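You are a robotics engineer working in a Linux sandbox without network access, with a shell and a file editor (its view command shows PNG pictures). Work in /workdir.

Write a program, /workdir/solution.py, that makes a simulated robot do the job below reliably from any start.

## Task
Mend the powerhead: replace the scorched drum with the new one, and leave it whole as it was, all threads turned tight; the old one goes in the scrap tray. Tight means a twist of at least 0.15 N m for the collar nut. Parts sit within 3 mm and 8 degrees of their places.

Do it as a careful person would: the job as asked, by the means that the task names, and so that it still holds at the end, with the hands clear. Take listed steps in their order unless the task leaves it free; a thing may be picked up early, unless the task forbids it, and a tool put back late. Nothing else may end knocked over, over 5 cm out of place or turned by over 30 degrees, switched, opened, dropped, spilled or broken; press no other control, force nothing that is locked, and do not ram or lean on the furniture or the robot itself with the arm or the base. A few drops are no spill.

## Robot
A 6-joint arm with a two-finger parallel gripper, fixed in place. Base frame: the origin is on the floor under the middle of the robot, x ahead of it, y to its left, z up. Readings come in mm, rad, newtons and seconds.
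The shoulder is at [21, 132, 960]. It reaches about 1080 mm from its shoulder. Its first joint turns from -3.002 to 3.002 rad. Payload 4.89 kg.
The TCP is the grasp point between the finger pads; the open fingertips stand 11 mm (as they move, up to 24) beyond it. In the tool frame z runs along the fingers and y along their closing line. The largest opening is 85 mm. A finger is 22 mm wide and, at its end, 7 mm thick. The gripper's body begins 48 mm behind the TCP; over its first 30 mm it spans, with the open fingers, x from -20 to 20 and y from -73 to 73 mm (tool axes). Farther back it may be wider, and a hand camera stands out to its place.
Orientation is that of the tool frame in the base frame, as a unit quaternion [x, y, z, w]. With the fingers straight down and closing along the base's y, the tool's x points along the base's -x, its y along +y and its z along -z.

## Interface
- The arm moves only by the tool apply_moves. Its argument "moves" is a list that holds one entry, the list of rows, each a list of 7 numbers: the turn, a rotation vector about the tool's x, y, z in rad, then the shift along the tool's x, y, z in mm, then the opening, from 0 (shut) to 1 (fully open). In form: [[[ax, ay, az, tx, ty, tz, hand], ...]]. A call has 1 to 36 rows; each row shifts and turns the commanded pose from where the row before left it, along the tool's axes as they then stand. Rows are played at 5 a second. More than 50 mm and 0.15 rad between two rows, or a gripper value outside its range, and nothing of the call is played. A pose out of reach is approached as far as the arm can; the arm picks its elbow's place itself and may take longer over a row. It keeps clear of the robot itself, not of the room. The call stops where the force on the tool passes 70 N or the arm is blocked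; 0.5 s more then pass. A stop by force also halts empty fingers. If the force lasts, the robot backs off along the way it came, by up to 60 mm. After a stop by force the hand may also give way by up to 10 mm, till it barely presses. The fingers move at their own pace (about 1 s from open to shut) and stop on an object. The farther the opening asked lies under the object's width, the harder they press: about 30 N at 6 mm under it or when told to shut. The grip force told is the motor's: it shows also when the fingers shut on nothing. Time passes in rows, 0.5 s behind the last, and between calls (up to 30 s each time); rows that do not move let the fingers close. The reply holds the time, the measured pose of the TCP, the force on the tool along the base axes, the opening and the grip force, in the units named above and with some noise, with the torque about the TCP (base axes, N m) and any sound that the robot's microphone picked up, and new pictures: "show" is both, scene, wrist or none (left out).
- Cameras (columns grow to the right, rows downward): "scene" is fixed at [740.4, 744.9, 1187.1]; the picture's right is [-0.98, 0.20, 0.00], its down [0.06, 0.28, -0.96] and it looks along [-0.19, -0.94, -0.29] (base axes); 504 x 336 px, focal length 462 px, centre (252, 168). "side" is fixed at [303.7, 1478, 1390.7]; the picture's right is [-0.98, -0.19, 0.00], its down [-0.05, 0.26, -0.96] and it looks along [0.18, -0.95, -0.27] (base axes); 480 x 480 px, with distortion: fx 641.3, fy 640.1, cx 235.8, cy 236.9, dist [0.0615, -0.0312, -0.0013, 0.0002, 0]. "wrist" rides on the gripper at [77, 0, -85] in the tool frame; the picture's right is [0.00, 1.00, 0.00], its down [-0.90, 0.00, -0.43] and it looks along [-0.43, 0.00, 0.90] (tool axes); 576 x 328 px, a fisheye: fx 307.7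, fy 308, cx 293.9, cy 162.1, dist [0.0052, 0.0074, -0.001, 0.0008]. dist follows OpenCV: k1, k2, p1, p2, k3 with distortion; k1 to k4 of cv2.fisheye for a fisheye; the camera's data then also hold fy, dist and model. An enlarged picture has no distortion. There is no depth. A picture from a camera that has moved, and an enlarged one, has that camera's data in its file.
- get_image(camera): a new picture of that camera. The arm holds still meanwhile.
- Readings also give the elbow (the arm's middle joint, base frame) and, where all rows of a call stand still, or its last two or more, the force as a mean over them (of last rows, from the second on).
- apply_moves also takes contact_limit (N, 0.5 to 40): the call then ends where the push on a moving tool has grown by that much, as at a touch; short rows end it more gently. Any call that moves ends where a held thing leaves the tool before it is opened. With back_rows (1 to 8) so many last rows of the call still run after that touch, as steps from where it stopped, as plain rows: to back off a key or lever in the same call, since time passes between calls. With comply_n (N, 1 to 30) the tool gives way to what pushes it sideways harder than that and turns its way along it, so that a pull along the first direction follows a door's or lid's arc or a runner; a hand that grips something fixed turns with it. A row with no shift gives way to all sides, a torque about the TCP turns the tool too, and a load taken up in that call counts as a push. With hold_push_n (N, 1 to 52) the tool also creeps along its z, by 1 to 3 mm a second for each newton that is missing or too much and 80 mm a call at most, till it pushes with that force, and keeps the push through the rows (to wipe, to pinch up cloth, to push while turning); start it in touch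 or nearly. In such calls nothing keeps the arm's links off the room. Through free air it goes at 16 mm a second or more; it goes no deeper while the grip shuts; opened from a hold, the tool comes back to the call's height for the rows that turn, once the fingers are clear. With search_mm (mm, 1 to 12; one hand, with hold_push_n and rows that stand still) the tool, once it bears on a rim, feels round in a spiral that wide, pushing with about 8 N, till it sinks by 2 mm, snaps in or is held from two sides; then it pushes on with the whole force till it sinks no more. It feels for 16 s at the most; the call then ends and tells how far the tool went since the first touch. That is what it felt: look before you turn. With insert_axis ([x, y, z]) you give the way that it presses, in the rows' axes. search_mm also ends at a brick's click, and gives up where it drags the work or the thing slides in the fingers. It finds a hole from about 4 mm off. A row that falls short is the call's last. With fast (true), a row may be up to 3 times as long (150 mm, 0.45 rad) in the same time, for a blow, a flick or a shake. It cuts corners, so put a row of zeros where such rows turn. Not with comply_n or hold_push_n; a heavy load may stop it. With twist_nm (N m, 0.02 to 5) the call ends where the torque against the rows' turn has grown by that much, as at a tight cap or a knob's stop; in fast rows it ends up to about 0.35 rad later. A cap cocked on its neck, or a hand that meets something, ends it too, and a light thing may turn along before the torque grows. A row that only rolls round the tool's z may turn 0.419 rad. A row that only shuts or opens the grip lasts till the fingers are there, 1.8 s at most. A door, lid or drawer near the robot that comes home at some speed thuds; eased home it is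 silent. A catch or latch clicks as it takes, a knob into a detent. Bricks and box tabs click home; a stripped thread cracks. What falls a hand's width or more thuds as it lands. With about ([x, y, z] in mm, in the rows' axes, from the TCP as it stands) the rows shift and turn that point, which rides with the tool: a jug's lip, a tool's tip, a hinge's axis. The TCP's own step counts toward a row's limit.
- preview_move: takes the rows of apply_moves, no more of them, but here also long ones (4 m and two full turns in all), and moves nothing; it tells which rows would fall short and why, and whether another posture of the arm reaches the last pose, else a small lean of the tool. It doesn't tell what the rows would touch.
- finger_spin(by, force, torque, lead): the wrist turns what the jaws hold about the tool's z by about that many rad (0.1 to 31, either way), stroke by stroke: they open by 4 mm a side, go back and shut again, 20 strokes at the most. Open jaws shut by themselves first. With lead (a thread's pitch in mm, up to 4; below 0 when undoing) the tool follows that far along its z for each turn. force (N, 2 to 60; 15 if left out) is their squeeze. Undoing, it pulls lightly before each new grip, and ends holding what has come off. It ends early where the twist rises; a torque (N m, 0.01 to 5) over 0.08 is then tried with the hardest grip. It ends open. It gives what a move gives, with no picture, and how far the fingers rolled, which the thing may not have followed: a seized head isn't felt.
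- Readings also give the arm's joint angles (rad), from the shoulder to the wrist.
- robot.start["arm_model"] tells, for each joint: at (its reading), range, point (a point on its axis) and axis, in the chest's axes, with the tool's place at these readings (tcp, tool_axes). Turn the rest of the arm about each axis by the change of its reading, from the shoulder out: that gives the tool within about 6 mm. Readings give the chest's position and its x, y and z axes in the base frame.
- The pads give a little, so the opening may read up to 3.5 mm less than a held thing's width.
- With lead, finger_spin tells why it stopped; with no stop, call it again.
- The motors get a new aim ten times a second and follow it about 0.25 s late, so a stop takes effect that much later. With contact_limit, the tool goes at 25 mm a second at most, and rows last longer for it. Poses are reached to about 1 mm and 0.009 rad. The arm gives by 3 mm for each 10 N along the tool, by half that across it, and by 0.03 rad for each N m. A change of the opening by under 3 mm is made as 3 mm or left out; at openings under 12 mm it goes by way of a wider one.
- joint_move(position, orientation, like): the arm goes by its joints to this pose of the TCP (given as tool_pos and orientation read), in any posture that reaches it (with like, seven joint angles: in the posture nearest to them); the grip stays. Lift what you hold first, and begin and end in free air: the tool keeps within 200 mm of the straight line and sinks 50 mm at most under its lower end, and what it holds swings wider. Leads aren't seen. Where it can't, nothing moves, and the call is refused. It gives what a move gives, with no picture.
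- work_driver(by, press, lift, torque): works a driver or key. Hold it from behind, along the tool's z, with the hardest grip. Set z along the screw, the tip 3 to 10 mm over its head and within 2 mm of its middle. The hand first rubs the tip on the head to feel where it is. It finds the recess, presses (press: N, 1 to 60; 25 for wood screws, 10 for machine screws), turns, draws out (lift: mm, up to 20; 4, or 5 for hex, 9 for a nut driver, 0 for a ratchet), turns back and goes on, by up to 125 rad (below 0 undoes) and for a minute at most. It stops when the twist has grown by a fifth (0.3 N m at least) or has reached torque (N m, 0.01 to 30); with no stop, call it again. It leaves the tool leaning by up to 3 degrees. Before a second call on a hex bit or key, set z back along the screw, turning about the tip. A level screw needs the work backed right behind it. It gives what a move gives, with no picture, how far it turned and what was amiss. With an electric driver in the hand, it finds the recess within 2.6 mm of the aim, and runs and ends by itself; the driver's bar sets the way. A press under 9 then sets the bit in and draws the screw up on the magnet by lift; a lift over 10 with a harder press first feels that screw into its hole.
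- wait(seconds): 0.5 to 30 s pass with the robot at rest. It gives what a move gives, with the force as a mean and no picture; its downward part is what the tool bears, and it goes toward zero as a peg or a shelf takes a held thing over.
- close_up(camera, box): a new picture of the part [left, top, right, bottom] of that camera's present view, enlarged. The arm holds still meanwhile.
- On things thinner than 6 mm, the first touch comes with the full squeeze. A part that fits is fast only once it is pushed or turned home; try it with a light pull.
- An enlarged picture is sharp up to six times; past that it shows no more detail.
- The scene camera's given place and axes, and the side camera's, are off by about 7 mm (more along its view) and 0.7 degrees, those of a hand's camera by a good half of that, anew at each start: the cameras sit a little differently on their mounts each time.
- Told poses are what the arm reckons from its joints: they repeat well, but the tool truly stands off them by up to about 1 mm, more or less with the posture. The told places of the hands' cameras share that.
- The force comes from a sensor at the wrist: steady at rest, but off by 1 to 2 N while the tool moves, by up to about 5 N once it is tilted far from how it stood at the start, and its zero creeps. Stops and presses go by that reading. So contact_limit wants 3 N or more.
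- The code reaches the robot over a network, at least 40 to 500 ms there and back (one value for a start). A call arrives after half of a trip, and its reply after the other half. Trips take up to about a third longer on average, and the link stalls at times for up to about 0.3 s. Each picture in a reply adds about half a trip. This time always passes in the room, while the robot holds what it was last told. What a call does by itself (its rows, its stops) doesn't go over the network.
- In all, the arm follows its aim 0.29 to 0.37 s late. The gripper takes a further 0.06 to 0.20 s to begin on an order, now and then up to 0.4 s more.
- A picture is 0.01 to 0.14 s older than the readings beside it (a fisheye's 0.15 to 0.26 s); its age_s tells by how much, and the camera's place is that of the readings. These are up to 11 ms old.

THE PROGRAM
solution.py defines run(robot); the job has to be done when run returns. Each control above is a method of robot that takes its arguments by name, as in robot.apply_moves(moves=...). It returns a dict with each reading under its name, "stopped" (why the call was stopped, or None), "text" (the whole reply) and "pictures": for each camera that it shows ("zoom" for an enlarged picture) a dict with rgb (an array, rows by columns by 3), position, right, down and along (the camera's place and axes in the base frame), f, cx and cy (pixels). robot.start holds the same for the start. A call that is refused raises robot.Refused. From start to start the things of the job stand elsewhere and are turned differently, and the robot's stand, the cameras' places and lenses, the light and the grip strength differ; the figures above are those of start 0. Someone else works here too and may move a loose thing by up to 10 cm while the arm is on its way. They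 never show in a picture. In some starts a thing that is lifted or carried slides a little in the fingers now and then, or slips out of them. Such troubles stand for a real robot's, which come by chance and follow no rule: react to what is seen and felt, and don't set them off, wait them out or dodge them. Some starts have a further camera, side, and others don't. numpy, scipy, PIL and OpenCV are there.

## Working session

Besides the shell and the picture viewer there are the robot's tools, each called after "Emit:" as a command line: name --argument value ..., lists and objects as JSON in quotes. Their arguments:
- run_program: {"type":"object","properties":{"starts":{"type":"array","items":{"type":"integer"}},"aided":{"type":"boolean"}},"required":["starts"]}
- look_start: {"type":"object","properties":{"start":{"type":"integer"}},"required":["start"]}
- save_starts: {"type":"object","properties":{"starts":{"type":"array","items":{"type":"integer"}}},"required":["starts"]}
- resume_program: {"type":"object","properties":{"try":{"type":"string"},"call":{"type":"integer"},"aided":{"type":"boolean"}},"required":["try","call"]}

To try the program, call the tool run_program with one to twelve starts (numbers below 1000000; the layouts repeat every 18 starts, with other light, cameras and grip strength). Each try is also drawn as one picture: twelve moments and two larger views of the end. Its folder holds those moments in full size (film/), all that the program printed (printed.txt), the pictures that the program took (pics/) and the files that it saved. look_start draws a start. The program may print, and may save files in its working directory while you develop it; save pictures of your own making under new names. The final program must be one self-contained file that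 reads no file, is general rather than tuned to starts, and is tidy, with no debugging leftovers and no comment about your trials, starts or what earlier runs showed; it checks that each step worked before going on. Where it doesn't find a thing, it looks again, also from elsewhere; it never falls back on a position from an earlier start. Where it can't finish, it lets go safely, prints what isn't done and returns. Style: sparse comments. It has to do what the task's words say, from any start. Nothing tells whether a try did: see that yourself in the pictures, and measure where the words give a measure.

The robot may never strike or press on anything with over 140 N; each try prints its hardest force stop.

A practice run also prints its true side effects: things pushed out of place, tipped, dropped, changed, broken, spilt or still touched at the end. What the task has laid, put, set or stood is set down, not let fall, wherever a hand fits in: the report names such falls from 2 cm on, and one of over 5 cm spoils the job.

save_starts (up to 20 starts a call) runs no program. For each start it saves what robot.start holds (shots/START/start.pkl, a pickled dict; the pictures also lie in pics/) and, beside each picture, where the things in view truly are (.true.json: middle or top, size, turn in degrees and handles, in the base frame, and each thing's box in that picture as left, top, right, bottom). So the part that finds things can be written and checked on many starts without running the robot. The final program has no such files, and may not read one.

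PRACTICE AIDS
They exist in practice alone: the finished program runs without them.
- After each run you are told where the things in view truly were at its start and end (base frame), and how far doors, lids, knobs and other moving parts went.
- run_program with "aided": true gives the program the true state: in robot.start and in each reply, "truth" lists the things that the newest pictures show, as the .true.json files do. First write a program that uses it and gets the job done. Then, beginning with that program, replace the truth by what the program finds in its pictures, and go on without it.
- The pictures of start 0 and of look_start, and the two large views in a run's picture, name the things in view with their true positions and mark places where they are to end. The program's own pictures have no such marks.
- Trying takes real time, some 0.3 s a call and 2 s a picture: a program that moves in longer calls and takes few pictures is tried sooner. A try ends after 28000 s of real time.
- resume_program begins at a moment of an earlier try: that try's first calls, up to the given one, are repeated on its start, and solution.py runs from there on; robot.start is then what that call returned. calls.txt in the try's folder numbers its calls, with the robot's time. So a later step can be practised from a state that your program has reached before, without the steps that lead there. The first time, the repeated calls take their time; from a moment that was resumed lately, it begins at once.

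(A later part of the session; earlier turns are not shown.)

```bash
        """Go straight to a pose. With touch, stop at that force and tell whether it did."""
        start = self.aim.copy()
        if touch is None:
            start += 0.4 * (self.pose - start)
        goal = self.aim.copy()
        for value, part in ((pos, slice(0, 3)), (yaw, 3), (lean, slice(4, 7))):
            if value is not None:
                goal[part] = value
        way = goal - start
        count = int(np.ceil(max(np.linalg.norm(way[:3]) / step, np.linalg.norm(way[3:]) / 0.135, 1)))
        frames = [tool_axes(p[3], p[4:]) for p in np.linspace(start, goal, count + 1)]
        rows = [[*Rot.from_matrix(a.T @ b).as_rotvec(), *(way[:3] @ a / count), self.opening]
                for a, b in zip(frames, frames[1:])]
        self.aim = goal
        if touch:
            self.play(rows, contact_limit=float(touch))
            return bool(self.stopped)
        self.play(rows + self.still(rest))
        if self.stopped:
            raise Trouble(f'the arm was stopped on its way ({self.stopped})')
        return False

    def shift(self, by, **options):
        return self.move(self.aim[:3] + by, **options)

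    def settle(self, pos=None, within=0.35):
        """Correct the aim until the readings agree with it."""
        if pos is not None:
            self.aim[:3] = pos
        for attempt in range(7):
            miss = self.aim[:3] - self.pos
            twist = Rot.from_matrix(self.axes.T @ tool_axes(self.aim[3], self.aim[4:])).as_rotvec()
            if max(np.hypot(*miss[:2]), abs(miss[2]) / 1.5, np.abs(twist).max() * 45) < within + 0.03 * attempt:
                return
            gain = 0.9 if np.linalg.norm(miss) > 1.2 else 0.6
            self.play([[*(0.5 * twist), *(gain * miss @ self.axes), self.opening]])

    def roll_rows(self, angle, rise=0., step=0.41):
        count = int(np.ceil(abs(angle) / step))
        self.aim[2:4] += rise, angle
        return [[0, 0, -angle / count, 0, 0, -rise / count, self.opening] for _ in range(count)]

    def roll_to(self, yaw):
        self.play(self.roll_rows(yaw - self.aim[3]) + self.still())

    def fingers(self, opening):
        self.opening = float(np.clip(opening, 0, FULL_OPEN))
        self.play(self.still(2))

    def picture(self):
        return View(self.robot.get_image(camera='wrist')['pictures']['wrist'], self.mount)

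    def close_up(self, point, radius):
        right, down, along = self.lens_axes @ self.axes.T
        eye = View({**self.lens, 'position': self.pos + self.axes @ self.lens_pos,
                    'right': right, 'down': down, 'along': along}, self.mount)
        size = np.array(self.lens['rgb'].shape[1::-1])
        half = max(radius * self.lens['f'] / np.linalg.norm(point - eye.pos), 45)
        middle = np.clip(eye.pixel(point), 12, size - 12)
        sides = np.minimum(half, np.minimum(middle, size - middle))
        box = [int(x) for x in (*(middle - sides), *(middle + sides))]
        reply = self.robot.close_up(camera='wrist', box=box)
        note_truth(reply)  #DBG
        return View(reply['pictures']['zoom'], self.mount)

E
cat > src/dbg.py <<'E'
import pickle, sys  #DBG
DBG = dict(frame=None, n=0, shots=0, truth=None)  #DBG
np.set_printoptions(suppress=True, precision=2, linewidth=200)  #DBG
def note(*a):  #DBG
    with open('log.txt', 'a') as f: print(*a, file=f)  #DBG
def loc(p):  #DBG
    F = DBG['frame']  #DBG
    return np.round(p if F is None else np.append(F.local(p)[:2], p[2]), 2)  #DBG
def trace(arm, n, options):  #DBG
    r = arm.reply  #DBG
    extra = {k: v for k, v in r.items() if k not in ('time_s','tool_pos','orientation','ft_force','torque','gripper_width','grip_force','joint angles','elbow','chest position','chest axes','text','pictures','truth','stopped','arm_model','mean force') and not k.startswith(('joints allow','stopped in'))}  #DBG
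    fr = sys._getframe(2); names = []  #DBG
    while fr and len(names) < 3: names.append(fr.f_code.co_name); fr = fr.f_back  #DBG
    note(f"  [{r['time_s']:.1f}] {'<'.join(names)} n={n} {options or ''} p={loc(arm.pos)} aim={loc(arm.aim[:3])} yaw={np.degrees(arm.yaw):.1f} f={arm.force} tz={arm.torque[2]} w={arm.width} {arm.stopped[:60]} {extra or ''}")  #DBG
def note_truth(reply):  #DBG
    DBG['shots'] += 1  #DBG
    DBG['truth'] = reply.get('truth')  #DBG
def true(name):  #DBG
    return ' '.join(f"T{loc(np.array(t['centre']))} yaw{t['yaw']} tilt{t['tilt']} z{t['foot_top_z']}" for t in DBG['truth'] or [] if t['name'] == name and 'centre' in t)  #DBG
def show(tag, fit, name=''):  #DBG
    note(f"{tag} #{DBG['shots']}: {loc(fit.pos)} yaw={np.degrees(fit.yaw):.1f} s={fit.score:.2f} {true(name)}")  #DBG
E
cat > src/c_job.py <<'E'

# ---------------------------------------------------------------- the powerhead

# The powerhead's frame: u from the crankshaft towards the studs, v across, z above the bench.
STUDS = (77., 125.)
STUD_TOP = 144.
SHAFT_TOP = 126.3
BLOCK = (13.8, 0., 146.)
BOARD_TOP = 10.
TRAY_RIM, TRAY_FLOOR = 28., 4.
CLEAR = 160.
PITCH = 1.25
TIGHT = 0.3
BENCH_GUESS = 720.

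LABEL = oblong(46, 12)
VENTS = join(*(oblong(2.65, 48, at=(7 * k, 0)) for k in (-1, 0, 1)))
NUT_FACE = join(hexagon(19), ring(8.6))
COVER_FACE = join(LABEL, VENTS + [-46.7, 0, -14, 0, 0])
COVER_WHOLE = join(COVER_FACE, oblong(194, 92, -14, at=(32.2, 0)))
SHAFT_END = join(ring(7.4), ring(10, -1.3))
TRAY = join(oblong(130, 110), oblong(124, 104))


@dataclass(eq=False)
class Part:
    name: str
    outline: np.ndarray
    radius: float
    height: float
    width: float            # between the fingers
    depth: float            # how far below its top the fingertips go
    seat: float             # height of its top when fitted
    period: float = 0.      # turn after which it looks the same; 0 if round
    pos: np.ndarray = None  # middle of its top, as last seen
    yaw: float = 0.


def make_nut():
    return Part('collar nut', join(NUT_FACE, ring(24, -11.5, True)), 12, 13, 19, 10, 145, SIXTH)


def make_drum(name):
    return Part(name, join(hexagon(20.9), ring(16.9), ring(68, -10)[::3]), 34, 27.5, 21, 9.2, 114, SIXTH)


class Frame:
    def __init__(self, origin, yaw):
        self.origin, self.yaw = origin, yaw

    def at(self, u, v, z=0.):
        return self.origin + turn(self.yaw) @ [u, v, z]

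    def local(self, point):
        return (point - self.origin) @ turn(self.yaw)


class Job:
    def __init__(self, robot):
        self.robot = robot
        self.arm = Arm(robot)
        self.frame = None
        self.nuts = [make_nut(), make_nut()]
        self.cover = Part('clutch cover', COVER_FACE, 55, 40, 26, 12, 146, 2 * np.pi)
        self.collar = Part('retaining collar', join(ring(18), ring(11), ring(18, -11, True)), 9, 11, 18, 6.2, 128)
        self.washer = Part('cup washer', join(ring(29.7), ring(27), ring(11, -4)), 15, 6, 30, 5.3, 121)
        self.sprocket = Part('rim sprocket', join(ring(36), hexagon(21.8)), 18, 9, 36, 8, 113, SIXTH)
        self.old_drum, self.new_drum = make_drum('scorched drum'), make_drum('new drum')
        self.held = None
        self.grasp = None

    # ---- finding the powerhead

    def places_to_try(self):
        middle = level(self.arm.shoulder, BENCH_GUESS + 100)
        patches = [biggest_patch(View(pic), red, middle, 1100, 0.2) for pic in self.robot.start['pictures'].values()]
        places = [place for place, area in sorted(patches, key=lambda p: -p[1]) if area > 6000]
        return places + [middle + turn(a) @ [650, 0, 0] for a in (0, -0.7, 0.7, -1.4, 1.4, -2.1, 2.1)]

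    def find_powerhead(self):
        arm = self.arm
        height = max(arm.pos[2], BENCH_GUESS + 340)
        for place in self.places_to_try():
            for _ in range(2):
                away = level(place - arm.shoulder, 0)
                distance = np.linalg.norm(away)
                stand = arm.shoulder + away * np.clip(distance - 40, 420, 780) / distance
                arm.move(level(stand, height), np.pi + np.arctan2(away[1], away[0]), rest=2)
                view = arm.picture()
                middle, area = biggest_patch(view, red, level(place, BENCH_GUESS + 132), 350, 0.5)
                if area < 8000:
                    break
                fit = best(match(view, COVER_WHOLE, along_sight(view, middle, BENCH_GUESS + BLOCK[2] + dz), 70, 0.6,
                                 fan(0, np.pi, 0.05)) for dz in (-30, 0, 30))
                fit = best(match(view, COVER_WHOLE, along_sight(view, fit.pos, fit.pos[2] + dz), 4, 1.5,
                                 fan(fit.yaw, 0.04, 0.01)) for dz in range(-20, 21, 4))
                show('overview', fit)  #DBG
                if fit.score > 0.4:
                    yaw = nearest(fit.yaw, arm.yaw + np.pi / 2)
                    self.frame = Frame(fit.pos - turn(yaw) @ BLOCK, yaw)
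                    return
                place = middle
        raise Trouble('the powerhead was not found')

    @property
    def front(self):
        """The tool's yaw with the camera on the side away from the leaflet."""
        return self.frame.yaw - np.pi / 2

    def feel_height(self):
        arm, block = self.arm, self.frame.at(*BLOCK)
        arm.opening = 17.
        arm.move(level(block, arm.pos[2]), self.front)
        arm.move(block + UP * 50)
        if not arm.move(block - UP * 5, step=4, touch=4):
            raise Trouble('the cover was not felt')
        arm.shift(UP * 3)
        arm.shift(-UP * 6, step=1, touch=3)
        self.frame.origin[2] = arm.pos[2] - tip_length(arm.width) - BLOCK[2]

    def calibrate(self):
        """Find the error of the camera's mount, and the nuts, from views all round the cover."""
        arm, frame = self.arm, self.frame
        outlines = [LABEL, VENTS, NUT_FACE, NUT_FACE]
        marks = np.array([frame.at(*BLOCK), frame.at(-32.9, 0, 132)] + [frame.at(u, 0, 145) for u in STUDS])
        yaws = [frame.yaw] * 4
        pics = []
        arm.shift(UP * 26)
        arm.opening = FULL_OPEN
        for u, z, quarters, radius in ((0, 196, 0, 60), (45, 196, -1, 70), (45, 280, 0, 105), (45, 196, 1, 70), (100, 196, 0, 55)):
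            arm.move(frame.at(u, 0, z), self.front + quarters * np.pi / 2, rest=2)
            pics.append(arm.close_up(frame.at(u, 0, 140), radius).pic)

        def sharpness(mount):
            view = View(pics[0], mount)
            return sum(match(view, outlines[k], marks[k], 14, 3, fan(frame.yaw, 0.02, 0.01)).score for k in (0, 1))

        mount = max((np.array([0, 0, d, 0, 0, 0.]) for d in range(-15, 16, 3)), key=sharpness)
        for span in (14, 3, 1.5):
            sightings = []
            for pic in pics:
                view = View(pic, mount)
                for k, outline in enumerate(outlines):
                    if view.shows(marks[k] + outline[:, :3] @ turn(frame.yaw).T):
                        slack = SIXTH / 2 if k > 1 and span > 2 else 0.02
                        fit = measure(view, outline, marks[k], span, yaws[k], slack)
                        if fit.score > 0.45:
                            sightings.append((pic, k, view.pixel(fit.pos), fit))

            def misses(x):
                points = marks + np.column_stack([x[6:].reshape(-1, 2), np.zeros(4)])
                errors = [(View(pic, x[:6]).pixel(points[k]) - pixel) * np.linalg.norm(points[k] - pic['position'])
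                          / pic['f'] / 0.1 for pic, k, pixel, _ in sightings]
                return np.concatenate([*errors, x[:3] / 4, x[3:6] / 0.008])

            if len(sightings) < 7 or len({k for _, k, _, _ in sightings}) < 4:
                raise Trouble('the cover and its nuts could not be made out')
            solved = least_squares(misses, np.append(mount, np.zeros(8)), loss='soft_l1', x_scale='jac')
            mount = solved.x[:6]
            marks[:, :2] += solved.x[6:].reshape(-1, 2)
            yaws = [best(s[3] for s in sightings if s[1] == k).yaw for k in range(4)]
            note('calib', mount[:3], np.degrees(mount[3:]), len(sightings), 'rms', np.sqrt(np.mean(solved.fun[:-6] ** 2)) * 0.1, np.array([s[3].score for s in sightings]))  #DBG
        if np.median(np.abs(solved.fun)) > 2.5 or abs(apart(marks[2], marks[3]) - 48) > 1.5:
            raise Trouble('the views of the cover do not agree')
        arm.mount = mount
        line = marks[3] - marks[1]
        yaw = nearest(np.arctan2(line[1], line[0]), frame.yaw)
        self.frame = Frame(level(marks[2:].mean(0) - turn(yaw) @ [np.mean(STUDS), 0, 0], frame.origin[2]), yaw)
        DBG['frame'] = self.frame  #DBG
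        note('frame', self.frame.origin, np.degrees(yaw), [loc(m) for m in marks])  #DBG
        pickle.dump((self.frame.origin, yaw, mount, marks), open('calib.pkl', 'wb'))  #DBG
        self.studs = marks[2:]
        self.shaft = self.frame.at(0, 0)
        for nut, place, nut_yaw in zip(self.nuts, self.studs, yaws[2:]):
            nut.pos, nut.yaw = place.copy(), nut_yaw
        self.cover.pos, self.cover.yaw = marks[0], yaw
        for part in (self.collar, self.washer, self.sprocket, self.old_drum):
            part.pos, part.yaw = self.frame.at(0, 0, part.seat), yaw

    # ---- handling parts

    def z(self, height):
        return self.frame.origin[2] + height

    def travel(self, pos, yaw=None, lean=NO_LEAN):
        """Up, over whatever is in the way, and down."""
        arm = self.arm
        hang = 26 if self.held is None else self.grasp[2] + self.held.height + 2
        cruise = max(self.z(CLEAR + hang), pos[2])
        ends = np.array([self.frame.local(p)[0] for p in (arm.pos, pos)])
        if apart(arm.pos, pos) < 20:
            cruise = max(arm.aim[2], pos[2])
        elif ends.min() > 250 or ends.max() < -190:
            cruise = max(self.z(55 + hang), pos[2])
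        if arm.aim[2] < cruise - 3:
            arm.move(level(arm.aim, cruise))
        if arm.aim[2] > pos[2] + 3 and apart(arm.pos, pos) > 20:
            arm.move(level(pos, cruise), yaw, lean, step=35 if self.held else 45)
        arm.move(pos, yaw, lean, step=35, rest=2)

    def grip_yaw(self, part):
        if part is self.cover:
            return nearest(part.yaw, self.frame.yaw)
        return nearest(part.yaw + np.pi / 2, self.front, part.period) if part.period else self.front

    def grip_point(self, part):
        ahead = turn(part.yaw) @ [14, 0, 0] if part is self.cover else 0
        return part.pos + ahead + UP * (tip_length(part.width) - part.depth)

    def see(self, part, place, span, slack=None):
        view = self.arm.close_up(place, part.radius + span + 6)
        if slack is None:
            slack = min(part.period, SIXTH) / 2
        return measure(view, part.outline, place, span, part.yaw, slack)

    def spot(self, part):
        """Hover over the part and measure where it lies."""
        arm = self.arm
        for _ in range(3):
            arm.opening = part.width + 22
            self.travel(level(self.grip_point(part), part.pos[2] + 50), self.grip_yaw(part))
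            fit = self.see(part, part.pos, 10)
            show('spot ' + part.name, fit, part.name)  #DBG
            if fit.score < 0.45:
                self.search(part)
                continue
            moved = apart(fit.pos, part.pos)
            part.pos, part.yaw = fit.pos, fit.yaw
            if moved < 6:
                return
        raise Trouble(f'the {part.name} was not found')

    def search(self, part):
        arm, frame = self.arm, self.frame
        arm.opening = FULL_OPEN
        u0 = frame.local(part.pos)[0]
        for du in (0, -150, 150):
            self.travel(frame.at(max(u0 + du, -230), 0, 230), self.front)
            view = arm.picture()
            yaws = fan(part.yaw, part.period / 2, 0.12)
            fit = best(match(view, part.outline, frame.at(max(u0 + du, -230), 0, floor + part.height), 130, 1.2, yaws) for floor in (0, BOARD_TOP))
            show('search ' + part.name, fit)  #DBG
            if fit.score > 0.5:
                part.pos, part.yaw = fit.pos, fit.yaw
                return
        raise Trouble(f'the {part.name} was not found')

    def take(self, part):
        """Grip the part where it lies and note how it sits in the fingers."""
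        arm = self.arm
        for _ in range(3):
            self.spot(part)
            target = self.grip_point(part)
            arm.opening = part.width + 12
            arm.move(level(target, part.pos[2] + 29), self.grip_yaw(part))
            if not arm.move(target + UP * 0.8, step=4, touch=5):
                arm.settle(target, 0.45)
                arm.fingers(0)
                if abs(arm.width - part.width) < 1.2:
                    fit = self.see(part, part.pos, 3, min(part.period, 0.1))
                    show('gripped ' + part.name, fit, part.name)  #DBG
                    if fit.score > 0.4:
                        part.pos, part.yaw = fit.pos, fit.yaw
                    self.hold(part)
                    return
                arm.fingers(part.width + 12)
            arm.shift(UP * 25)
        raise Trouble(f'the {part.name} could not be gripped')

    def hold(self, part):
        self.held = part
        self.grasp = (part.pos - self.arm.pos) @ self.arm.axes
        self.grasp_yaw = part.yaw - self.arm.yaw
        note('hold', self.grasp, np.degrees(self.grasp_yaw))  #DBG

    def held_top(self):
        return self.arm.pos + self.arm.axes @ self.grasp

    def tool_for(self, top, yaw=None, lean=NO_LEAN):
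        """Where the TCP must be for the held part's top to be at top."""
        return top - tool_axes(self.arm.aim[3] if yaw is None else yaw, lean) @ self.grasp

    def slid(self):
        """How far the held part has moved in the fingers; follows a slide along them."""
        arm, part = self.arm, self.held
        if abs(arm.width - part.width) > 2.5:
            raise Slipped(f'the {part.name} is not in the fingers')
        top, yaw = self.held_top(), arm.yaw + self.grasp_yaw
        view = arm.close_up(top, part.radius + 9)
        fit = measure(view, part.outline, top, 1.5, yaw)
        show(f'inhand {part.name} {apart(fit.pos, top):.2f}', fit, part.name)  #DBG
        if fit.score > 0.45 and apart(fit.pos, top) < 0.45:
            return 0.
        fit = best(match(view, part.outline, top - UP * d, 0.4, 5, (yaw,)) for d in np.arange(-1, part.depth + 1, 0.4))
        show(f'SLID {part.name} {fit.pos[2] - top[2]:.2f}', fit, part.name)  #DBG
        if fit.score > 0.45:
            self.grasp = (fit.pos - arm.pos) @ arm.axes
        return float(np.linalg.norm(fit.pos - top)) if fit.score > 0.45 else np.inf

    def let_go(self):
        arm, part = self.arm, self.held
        part.pos, part.yaw = self.held_top(), arm.yaw + self.grasp_yaw
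        arm.fingers(part.width + 12)
        self.held = None
        arm.shift(UP * 20)

    def lift_to(self, foot):
        """Draw the held part straight up until its foot is at that height."""
        rise = self.z(foot) + self.held.height - self.held_top()[2]
        if rise > 0 and self.arm.shift(UP * rise, step=5, touch=32 if self.held is self.collar else 12):
            raise Trouble(f'the {self.held.name} does not come off')

    def set_down(self, place, yaw, lean=NO_LEAN):
        arm, part = self.arm, self.held
        top = place + UP * part.height
        self.travel(self.tool_for(top + UP * 16, yaw, lean), yaw, lean)
        self.slid()  #DBG
        if not arm.move(self.tool_for(top - UP * 5, yaw, lean), step=2.5, touch=4):
            raise Trouble(f'there is nothing under the {part.name}')
        note('set down', part.name, 'off by', self.held_top()[2] - top[2])  #DBG
        self.let_go()
        part.pos[2] = top[2]

    def again(self, part, step):
        """Do a step with the part, and start over from where the part lies if it slips."""
        for _ in range(5):
            try:
                return step()
            except Slipped:
                note('SLIPPED', part.name, loc(self.arm.pos))  #DBG
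                self.held = None
                part.pos[:2] = self.arm.pos[:2]
                self.arm.picture()  #DBG
                self.robot.get_image(camera='scene')  #DBG
        raise Trouble(f'the {part.name} keeps slipping')

    # ---- taking apart

    def unscrew(self, nut):
        arm = self.arm
        self.take(nut)
        arm.play(arm.roll_rows(0.3, step=0.1))
        stroke = arm.yaw_limits(arm.pos)[1] - arm.aim[3]
        rows = []
        for count in range(14):
            rows += arm.roll_rows(stroke, stroke * PITCH / 2 / np.pi)
            arm.play(rows)
            if abs(arm.width - nut.width) > 1.5:
                raise Trouble('the fingers lost the nut')
            if count >= 6:
                if not arm.shift(UP * 4, step=1, touch=5) and arm.force[2] > -4:
                    break
                arm.shift(-UP * 0.3)
            stroke, rows = 5 * SIXTH, self.regrip_rows(nut, -5 * SIXTH)
        else:
            raise Trouble('a collar nut does not come off')
        nut.pos = arm.pos + arm.axes @ self.grasp
        self.lift_to(STUD_TOP + 6)
        self.slid()
        arm.roll_to(self.front)

    def regrip_rows(self, nut, back):
        arm = self.arm
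        arm.opening = nut.width + 9
        rows = arm.still() + arm.roll_rows(back) + arm.still()
        arm.opening = 0.
        return rows + arm.still()

    def take_off(self, part, place):
        first = [True]

        def step():
            if part in self.nuts and first.pop() if first else False:
                self.unscrew(part)
            else:
                self.take(part)
                if apart(part.pos, self.shaft) < 30 and part.pos[2] > self.z(90):
                    self.lift_to(STUD_TOP + 4 if part is self.cover else SHAFT_TOP + 4)
            self.set_down(place, self.frame.yaw if part is self.cover else self.front)

        self.again(part, step)

    def find_tray(self):
        arm, frame = self.arm, self.frame
        for u, v in ((-220, 30), (-220, -60), (-100, 0)):
            self.travel(frame.at(u, v, 215), self.front)
            view = arm.picture()
            middle, area = biggest_patch(view, green, frame.at(-240, 60, TRAY_RIM), 190, 0.5)
            if area > 4000:
                fit = measure(view, TRAY, middle, 30, frame.yaw, np.pi / 2, 2)
                show(f'tray {area}', fit)  #DBG
                if fit.score > 0.3:
                    return fit
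        raise Trouble('the scrap tray was not found')

    def scrap(self):
        arm, drum = self.arm, self.old_drum

        def step():
            self.take(drum)
            if apart(drum.pos, self.shaft) < 30:
                self.lift_to(SHAFT_TOP + 4)
            tray = self.find_tray()
            place = level(tray.pos, self.z(TRAY_FLOOR))
            outward = level(place - arm.shoulder, 0) / apart(place, arm.shoulder)
            high = self.tool_for(place + UP * (drum.height + 60), self.front)
            lean = NO_LEAN
            if not arm.reaches(high):
                place -= 8 * outward
                leans = [np.cross(outward, UP) * a for a in np.arange(0, 0.3, 0.03)]
                lean = next((x for x in leans if arm.reaches(high - 8 * outward, x)), leans[-1])
            note('tray lean', lean)  #DBG
            self.travel(self.tool_for(place + UP * (drum.height + 60), self.front, lean), self.front, lean)
            self.set_down(place, self.front, lean)

        self.again(drum, step)

    # ---- putting together

    def measure_shaft(self):
        self.arm.opening = 50.
        self.travel(level(self.shaft, self.z(SHAFT_TOP + 45)), self.front)
        top = level(self.shaft, self.z(SHAFT_TOP))
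        fit = measure(self.arm.close_up(top, 16), SHAFT_END, top, 3, res=9)
        show('shaft', fit)  #DBG
        if fit.score < 0.4:
            raise Trouble('the crankshaft was not made out')
        self.shaft = fit.pos

    def lower_onto(self, axis, yaw, gates, seat, push=6.):
        """Lower the held part along an axis, lining it up anew above each gate, until its top is at seat."""
        arm, part = self.arm, self.held

        def at(top):
            return self.tool_for(level(axis, self.z(top)))

        self.travel(self.tool_for(level(axis, self.z(gates[0] + part.height + 10)), yaw), yaw)
        self.slid()
        for gate in gates:
            if not arm.move(at(gate + part.height + 2), step=4, touch=6):
                arm.settle(at(gate + part.height + 2))
        for attempt in range(4):
            arm.move(at(seat - 2 - push * 0.3), step=2, touch=push)
            short = self.held_top()[2] - self.z(seat)
            note('lowered', part.name, 'short', short, 'xy', loc(self.held_top()) - loc(axis), arm.force)  #DBG
            if short < 1:
                return True
            if attempt == 0:
                arm.shift(level(arm.force, 0) * 0.15)
            else:
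                arm.play(arm.still(2), hold_push_n=max(push, 9.), search_mm=2.5)
                arm.aim = arm.pose.copy()
        return False

    def fit(self, part, axis, gates, push=6.):
        def step():
            self.take(part)
            yaw = self.front
            if part.period:
                yaw = nearest(self.frame.yaw - self.grasp_yaw, self.arm.yaw if part is self.cover else yaw, part.period)
            if not self.lower_onto(axis, yaw, gates, part.seat, push):
                raise Trouble(f'the {part.name} does not go home')
            self.let_go()
            part.pos = level(axis, self.z(part.seat))
            self.arm.shift(UP * 15, rest=2)
            fit = self.see(part, part.pos, 4)
            show('fitted ' + part.name, fit, part.name)  #DBG

        self.again(part, step)

    def screw_on(self, nut, stud):
        arm = self.arm

        def start():
            self.take(nut)
            self.travel(self.tool_for(level(stud, self.z(STUD_TOP + nut.height + 12)), self.front), self.front)
            arm.roll_to(arm.yaw_limits(arm.pos)[1])
            self.lower_onto(stud, arm.aim[3], [STUD_TOP], nut.seat + 8.5)

        self.again(nut, start)
        arm.shift(-UP * 0.8)
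        rows = []
        for count in range(6):
            rows += arm.roll_rows(-5 * SIXTH, -PITCH * 5 / 6)
            arm.play(rows)
            view = arm.close_up(self.held_top(), 20)  #DBG
            show('screw', best(match(view, NUT_FACE, level(stud, self.z(145 + d)), 0.3, 5, (arm.yaw + np.pi / 2,)) for d in np.arange(-1, 10, 0.2)), nut.name)  #DBG
            rows = self.regrip_rows(nut, 5 * SIXTH)
        for count in range(3):
            arm.play(rows)
            for k in range(20):
                arm.play(arm.roll_rows(-SIXTH / 4, -PITCH / 24))
                if arm.torque[2] > TIGHT:
                    break
            if arm.torque[2] > TIGHT:
                break
            rows = self.regrip_rows(nut, 5 * SIXTH)
        self.let_go()
        arm.roll_to(self.front)
        nut.pos = level(stud, self.z(nut.seat))
        show('tight', self.see(nut, nut.pos, 3), nut.name)  #DBG

    def mend(self):
        self.find_powerhead()
        self.feel_height()
        self.calibrate()
        at = self.frame.at
        self.take_off(self.nuts[1], at(335, -40, BOARD_TOP))
        self.take_off(self.nuts[0], at(335, 12, BOARD_TOP))
        self.take_off(self.cover, at(528, 30))
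        self.take_off(self.collar, at(405, -20))
        self.take_off(self.washer, at(405, 45))
        self.take_off(self.sprocket, at(280, 8, BOARD_TOP))
        self.scrap()
        self.new_drum.pos = at(-230, 0, self.new_drum.height)
        self.measure_shaft()
        self.search(self.new_drum)
        self.fit(self.new_drum, self.shaft, [SHAFT_TOP - 8])
        self.fit(self.sprocket, self.shaft, [SHAFT_TOP, 114])
        self.fit(self.washer, self.shaft, [SHAFT_TOP])
        self.fit(self.collar, self.shaft, [SHAFT_TOP], 25.)
        self.fit(self.cover, self.frame.at(*BLOCK), [STUD_TOP])
        self.screw_on(self.nuts[0], self.studs[0])
        self.screw_on(self.nuts[1], self.studs[1])
        self.arm.move(self.frame.at(50, -40, 300))


def run(robot):
    job = Job(robot)
    try:
        job.mend()
        print('Done.')
    except (Trouble, robot.Refused) as trouble:
        print('Not done:', trouble)
        job.arm.picture()  #DBG
        robot.get_image(camera='scene')  #DBG
E
cat > build.py <<'E'
import sys,re
dbg=len(sys.argv)<2 or sys.argv[1]!='final'
parts=['a_vision.py']+(['dbg.py'] if dbg else [])+['b_arm.py','c_job.py']+sys.argv[2:]
s=''.join(open('/workdir/src/'+p).read() for p in parts)
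if not dbg: s=''.join(l for l in s.splitlines(True) if '#DBG' not in l)
open('/workdir/solution.py','w').write(s); compile(s,'s','exec'); print(len(s.splitlines()),'lines')
E
python3 build.py; cat > dev/t4.py <<'E'
import pickle,json,os,glob,sys,time
os.chdir('/workdir/dev'); sys.path.insert(0,'.')
from tools import load
exec(open('/workdir/solution.py').read())
class R: pass
for s in range(18):
    r=R(); r.start=pickle.load(open(f'/workdir/shots/{s}/start.pkl','rb')); j=Job(r)
    t=[t for t in json.load(open(f'/workdir/shots/{s}/pics/000_scene.true.json'))['things'] if t['name']=='clutch cover'][0]
    middle = level(j.arm.shoulder, 820)
    print(s,[(c,int(apart(p,t['centre'])),int(a)) for c,pic in r.start['pictures'].items() for p,a in [biggest_patch(View(pic), red, middle, 1100, 0.2)]], round(j.arm.span),round(j.arm.hand_length),round(j.arm.wrist_length),round(j.arm.offset),round(j.arm.yaw,2), round(j.arm.bearing(j.arm.pos)-r.start['joint angles'][0],3))
print([j.arm.reaches(np.array([946-d*.95,-289+d*.3,860])) for d in (10,15,20,25,30)])
for s in (3,4,5,6,9,17):
    t0=time.time()
    view=View(load(f'/workdir/runs/010_start{s}/pics/002_wrist.png'))
    middle, area = biggest_patch(view, red, level(view.pos+[80,-80,0], BENCH_GUESS + 132), 350, 0.5)
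    fits=[match(view, COVER_WHOLE, along_sight(view, middle, BENCH_GUESS + BLOCK[2] + dz), 70, 0.6, fan(0, np.pi, 0.05)) for dz in (-30, 0, 30)]
    fit=best(fits)
    fit = best(match(view, COVER_WHOLE, along_sight(view, fit.pos, fit.pos[2] + dz), 4, 1.5,fan(fit.yaw, 0.04, 0.01)) for dz in range(-20, 21, 4))
    print(s,area,[round(f.score,2) for f in fits],fit,np.degrees(fit.yaw),round(time.time()-t0,1))
E
python3 dev/t4.py
```

```text
919 lines
0 [('scene', 30, 37899), ('wrist', 25, 31549), ('side', 16, 50924)] 805 242 100 134 3.14 -0.0
1 [('scene', 22, 30649), ('wrist', 8, 22549), ('side', 20, 30799)] 805 242 100 134 3.14 -0.001
2 [('scene', 33, 33624), ('wrist', 26, 23899), ('side', 39, 34124)] 805 242 100 134 3.14 -0.0
3 [('scene', 32, 25399), ('wrist', 3, 29174), ('side', 17, 35899)] 805 242 100 134 3.14 -0.0
4 [('scene', 13, 27749), ('wrist', 133, 8624), ('side', 12, 26624)] 805 242 100 134 3.14 0.0
5 [('scene', 70, 28249), ('wrist', 15, 29399), ('side', 104, 31174)] 805 242 100 134 3.14 -0.001
6 [('scene', 116, 28199), ('wrist', 45, 29774), ('side', 983, 77099)] 805 242 100 134 3.14 -0.001
7 [('scene', 43, 23874), ('wrist', 3, 27274), ('side', 9, 38874)] 805 242 100 134 3.14 0.002
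8 [('scene', 75, 28549), ('wrist', 14, 29624), ('side', 49, 41349)] 805 242 100 134 3.14 0.001
9 [('scene', 19, 22974), ('wrist', 17, 29774), ('side', 33, 26149)] 805 242 100 134 3.14 -0.001
10 [('scene', 24, 25599), ('wrist', 15, 24599), ('side', 30, 40924)] 805 242 100 134 3.14 -0.001
11 [('scene', 7, 51449), ('wrist', 6, 28449), ('side', 23, 55474)] 805 242 100 134 3.14 0.001
12 [('scene', 69, 28499), ('wrist', 8, 27299), ('side', 96, 23624)] 805 242 100 134 3.14 -0.0
13 [('scene', 14, 27249), ('wrist', 147, 3424), ('side', 24, 64924)] 805 242 100 134 3.14 0.001
14 [('scene', 6, 26599), ('wrist', 9, 24874), ('side', 22, 41849)] 805 242 100 134 3.14 0.0
15 [('scene', 13, 28899), ('wrist', 22, 26524), ('side', 14, 44099)] 805 242 100 134 3.14 0.0
16 [('scene', 26, 21724), ('wrist', 10, 31949), ('side', 35, 21999)] 805 242 100 134 3.14 0.0
17 [('scene', 24, 26049), ('wrist', 12, 23674), ('side', 11, 37274)] 805 242 100 134 3.14 0.001
[np.False_, np.False_, np.False_, np.False_, np.True_]
3 20052.0 [0.35, 0.41, 0.36] Fit(pos=array([ 612.67, -360.02,  862.  ]), yaw=-2.361732175648213, score=0.7161155343055725) -135.31728600489222 4.1
4 18060.0 [0.38, 0.47, 0.34] Fit(pos=array([ 710.94, -397.26,  862.  ]), yaw=-2.3475659528374675, score=0.6792647838592529) -134.50562122619456 4.1
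5 18616.0 [0.37, 0.46, 0.39] Fit(pos=array([ 575.75, -465.22,  862.  ]), yaw=-2.35134095672518, score=0.7466844916343689) -134.72191301660595 4.1
6 17732.0 [0.34, 0.45, 0.37] Fit(pos=array([ 682.55, -362.48,  862.  ]), yaw=-2.360815808027983, score=0.7340600490570068) -135.26478200777058 4.1
9 18568.0 [0.36, 0.49, 0.41] Fit(pos=array([ 681.09, -425.86,  866.  ]), yaw=-2.3569492107629775, score=0.7048256397247314) -135.04324230340896 3.8
17 20296.0 [0.35, 0.45, 0.38] Fit(pos=array([ 499.93, -394.14,  882.  ]), yaw=-2.359658126607537, score=0.6579156517982483) -135.19845174835834 3.7
```

```bash
cd /workdir && cat src/a_vision.py
```

```text
"""Replace the scorched clutch drum of the powerhead. Lengths are in mm, angles in rad."""
from dataclasses import dataclass

import cv2
import numpy as np
from scipy.optimize import least_squares
from scipy.spatial.transform import Rotation as Rot

UP = np.array([0., 0., 1.])
SIXTH = np.pi / 3


class Trouble(Exception):
    """A step did not work."""


class Slipped(Trouble):
    """The held part left the fingers."""


def turn(angle):
    c, s = np.cos(angle), np.sin(angle)
    return np.array([[c, -s, 0], [s, c, 0], [0, 0, 1.]])


def nearest(angle, to, period=2 * np.pi):
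    return to + (angle - to + period / 2) % period - period / 2


def apart(a, b):
    return float(np.hypot(a[0] - b[0], a[1] - b[1]))


def level(point, z):
    return np.array([point[0], point[1], z], float)


# ---------------------------------------------------------------- seeing

class View:
    """A picture with its camera, corrected by the measured error of the mount."""

    def __init__(self, pic, mount=np.zeros(6)):
        self.pic = pic
        axes = np.array([pic['right'], pic['down'], pic['along']], float)
        self.pos = np.asarray(pic['position'], float) + mount[:3] @ axes
        self.axes = Rot.from_rotvec(mount[3:]).as_matrix() @ axes

    def pixel(self, points):
        pic = self.pic
        x, y, z = np.moveaxis((points - self.pos) @ self.axes.T, -1, 0)
        if pic.get('model') == 'fisheye':
            r = np.hypot(x, y) + 1e-9
            t = np.arctan2(r, z)
            k = t * np.polyval([*pic['dist'][::-1], 1], t * t) / r
        else:
            k = 1 / np.maximum(z, 1e-3)
        return np.stack([pic['cx'] + pic['f'] * k * x, pic['cy'] + pic.get('fy', pic['f']) * k * y], -1)

    def shows(self, points):
        q = self.pixel(points)
        return bool((q > 4).all() and (q < np.array(self.pic['rgb'].shape[1::-1]) - 4).all())

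    def plan(self, centre, half, res):
        """The level plane round centre as seen from straight above, at res pixels a mm."""
        n = int(round(half * res))
        steps = np.arange(-n, n + 1) / res
        grid = np.stack([*np.meshgrid(steps, steps), np.zeros((2 * n + 1,) * 2)], -1)
        q = (self.pixel(grid + centre) - 0.5).astype(np.float32)
        rgb = self.pic['rgb'].astype(np.float32)
        density = min(np.linalg.norm(q[n, n + 1] - q[n, n]), 12)
        if density > 1.3:
            rgb = cv2.GaussianBlur(rgb, (0, 0), 0.45 * density)
        image = cv2.remap(rgb, q[..., 0], q[..., 1], cv2.INTER_LINEAR, borderMode=cv2.BORDER_REPLICATE)
        return image, ((q > 0) & (q < np.array(rgb.shape[1::-1]) - 1)).all(-1)


# An outline is an array of edge points: x, y, z, the edge's outward heading, and
# whether the edge shows only on the camera's side.

def ring(diameter, z=0., facing=False, at=(0, 0)):
    a = np.linspace(0, 2 * np.pi, int(diameter * 16), endpoint=False)
    return np.column_stack([at[0] + diameter / 2 * np.cos(a), at[1] + diameter / 2 * np.sin(a),
                            np.full(len(a), z), a, np.full(len(a), facing)])


def polygon(corners, z):
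    sides = []
    for p, q in zip(corners, np.roll(corners, -1, 0)):
        n = int(np.linalg.norm(q - p) * 5)
        rest = np.tile([z, np.arctan2(p[0] - q[0], q[1] - p[1]), 0], (n, 1))
        sides.append(np.column_stack([p + (q - p) * (np.arange(n)[:, None] + 0.5) / n, rest]))
    return np.vstack(sides)


def hexagon(flats, z=0.):
    a = (np.arange(6) + 0.5) * SIXTH
    return polygon(flats / np.sqrt(3) * np.column_stack([np.cos(a), np.sin(a)]), z)


def oblong(length, width, z=0., at=(0, 0)):
    return polygon(np.array([[1, 1], [-1, 1], [-1, -1], [1, -1]]) * [length / 2, width / 2] + at, z)


def join(*outlines):
    return np.vstack(outlines)


def edge_field(image, seen):
    """Edge directions as doubled-angle vectors, about 1 long on every clear edge."""
    soft = cv2.GaussianBlur(np.sqrt(image + 8), (0, 0), 1.2)
    gx, gy = cv2.Sobel(soft, -1, 1, 0) / 8, cv2.Sobel(soft, -1, 0, 1) / 8
    xx, yy, xy = (gx * gx).sum(-1), (gy * gy).sum(-1), (gx * gy).sum(-1)
    size = np.sqrt(xx + yy) + 1e-6
    weight = seen / (size * np.hypot(cv2.dilate(size, np.ones((7, 7), np.uint8)), 0.06))
    return np.dstack([(xx - yy) * weight, 2 * xy * weight]).astype(np.float32)


def stencil(outline, yaw, eye, res):
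    points, heading = outline[:, :3] @ turn(yaw).T, outline[:, 3] + yaw
    sight = eye - points
    towards = sight[:, 0] * np.cos(heading) + sight[:, 1] * np.sin(heading)
    keep = (outline[:, 4] == 0) | (towards > 0.2 * np.hypot(sight[:, 0], sight[:, 1]))
    xy = points[:, :2] - sight[:, :2] * (points[:, 2] / sight[:, 2])[:, None]
    heading = heading[keep]
    return xy[keep] * res, np.column_stack([np.cos(2 * heading), np.sin(2 * heading)]) / len(heading)


def kernel(xy, vectors, n):
    out = np.zeros((2 * n + 1, 2 * n + 1, 2), np.float32)
    cell, frac = np.divmod(xy + n, 1)
    cell = cell.astype(int)
    for dx, dy in ((0, 0), (0, 1), (1, 0), (1, 1)):
        share = np.abs((1 - dx - frac[:, 0]) * (1 - dy - frac[:, 1]))
        np.add.at(out, (cell[:, 1] + dy, cell[:, 0] + dx), vectors * share[:, None])
    return out


def vertex(a, b, c):
    return float(np.clip(0.5 * (a - c) / min(a - 2 * b + c, -1e-9), -1, 1))


@dataclass
class Fit:
    pos: np.ndarray
    yaw: float
    score: float


def best(fits):
    return max(fits, key=lambda fit: fit.score)


def score_maps(view, outline, centre, span, res, yaws):
    stencils = [stencil(outline, yaw, view.pos - centre, res) for yaw in yaws]
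    n, m = int(max(np.abs(xy).max() for xy, _ in stencils)) + 2, int(span * res) + 1
    field = edge_field(*view.plan(centre, (n + m) / res, res))
    return np.array([cv2.matchTemplate(field, kernel(*s, n), cv2.TM_CCORR) for s in stencils]), m


def match(view, outline, centre, span, res, yaws=(0.,)):
    """Where, within span of centre and at its height, the outline lies best on the picture's edges."""
    maps, m = score_maps(view, outline, centre, span, res, yaws)
    inner = maps[:, 1:-1, 1:-1]
    k, j, i = np.add(np.unravel_index(inner.argmax(), inner.shape), (0, 1, 1))
    shift = np.array([i - m + vertex(*maps[k, j, i - 1:i + 2]), j - m + vertex(*maps[k, j - 1:j + 2, i]), 0])
    yaw = yaws[k]
    if 0 < k < len(yaws) - 1:
        yaw += vertex(*maps[k - 1:k + 2, j - 1:j + 2, i - 1:i + 2].max((1, 2))) * (yaws[1] - yaws[0])
    return Fit(centre + shift / res, float(yaw), float(maps[k, j, i]))


def fan(middle, half, step):
    n = int(np.ceil(half / step))
    return middle + np.arange(-n, n + 1) * step


def measure(view, outline, centre, span, yaw=0., slack=0., res=6.):
    """A coarse match, then a fine one; the yaw is sought within slack."""
    size = np.abs(outline[:, :2]).max()
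    step = min(0.1, 3 / res / size * 2)
    fit = match(view, outline, centre, span, res / 3, fan(yaw, slack, step))
    return match(view, outline, fit.pos, 5 / res, res, fan(fit.yaw, step if slack else 0, step / 4))


def along_sight(view, point, z):
    return view.pos + (point - view.pos) * (z - view.pos[2]) / (point[2] - view.pos[2])


def biggest_patch(view, tone, centre, half, res):
    """Middle and area of the largest patch of a colour in the plane round centre."""
    image, seen = view.plan(centre, half, res)
    mask = (tone(*np.moveaxis(image, -1, 0)) & seen).astype(np.uint8)
    count, _, stats, middles = cv2.connectedComponentsWithStats(cv2.morphologyEx(mask, cv2.MORPH_OPEN, np.ones((3, 3))))
    if count < 2:
        return centre, 0.
    k = 1 + stats[1:, cv2.CC_STAT_AREA].argmax()
    return centre + np.append((middles[k] - len(mask) // 2) / res, 0), stats[k, cv2.CC_STAT_AREA] / res ** 2


def red(r, g, b):
    return (r > 1.9 * g + 10) & (r > 1.7 * b + 10)


def green(r, g, b):
    return (g > 1.08 * r + 2) & (g > b + 2)


def blue(r, g, b):
    return (b > 1.08 * r + 2) & (b > 1.04 * g)
```

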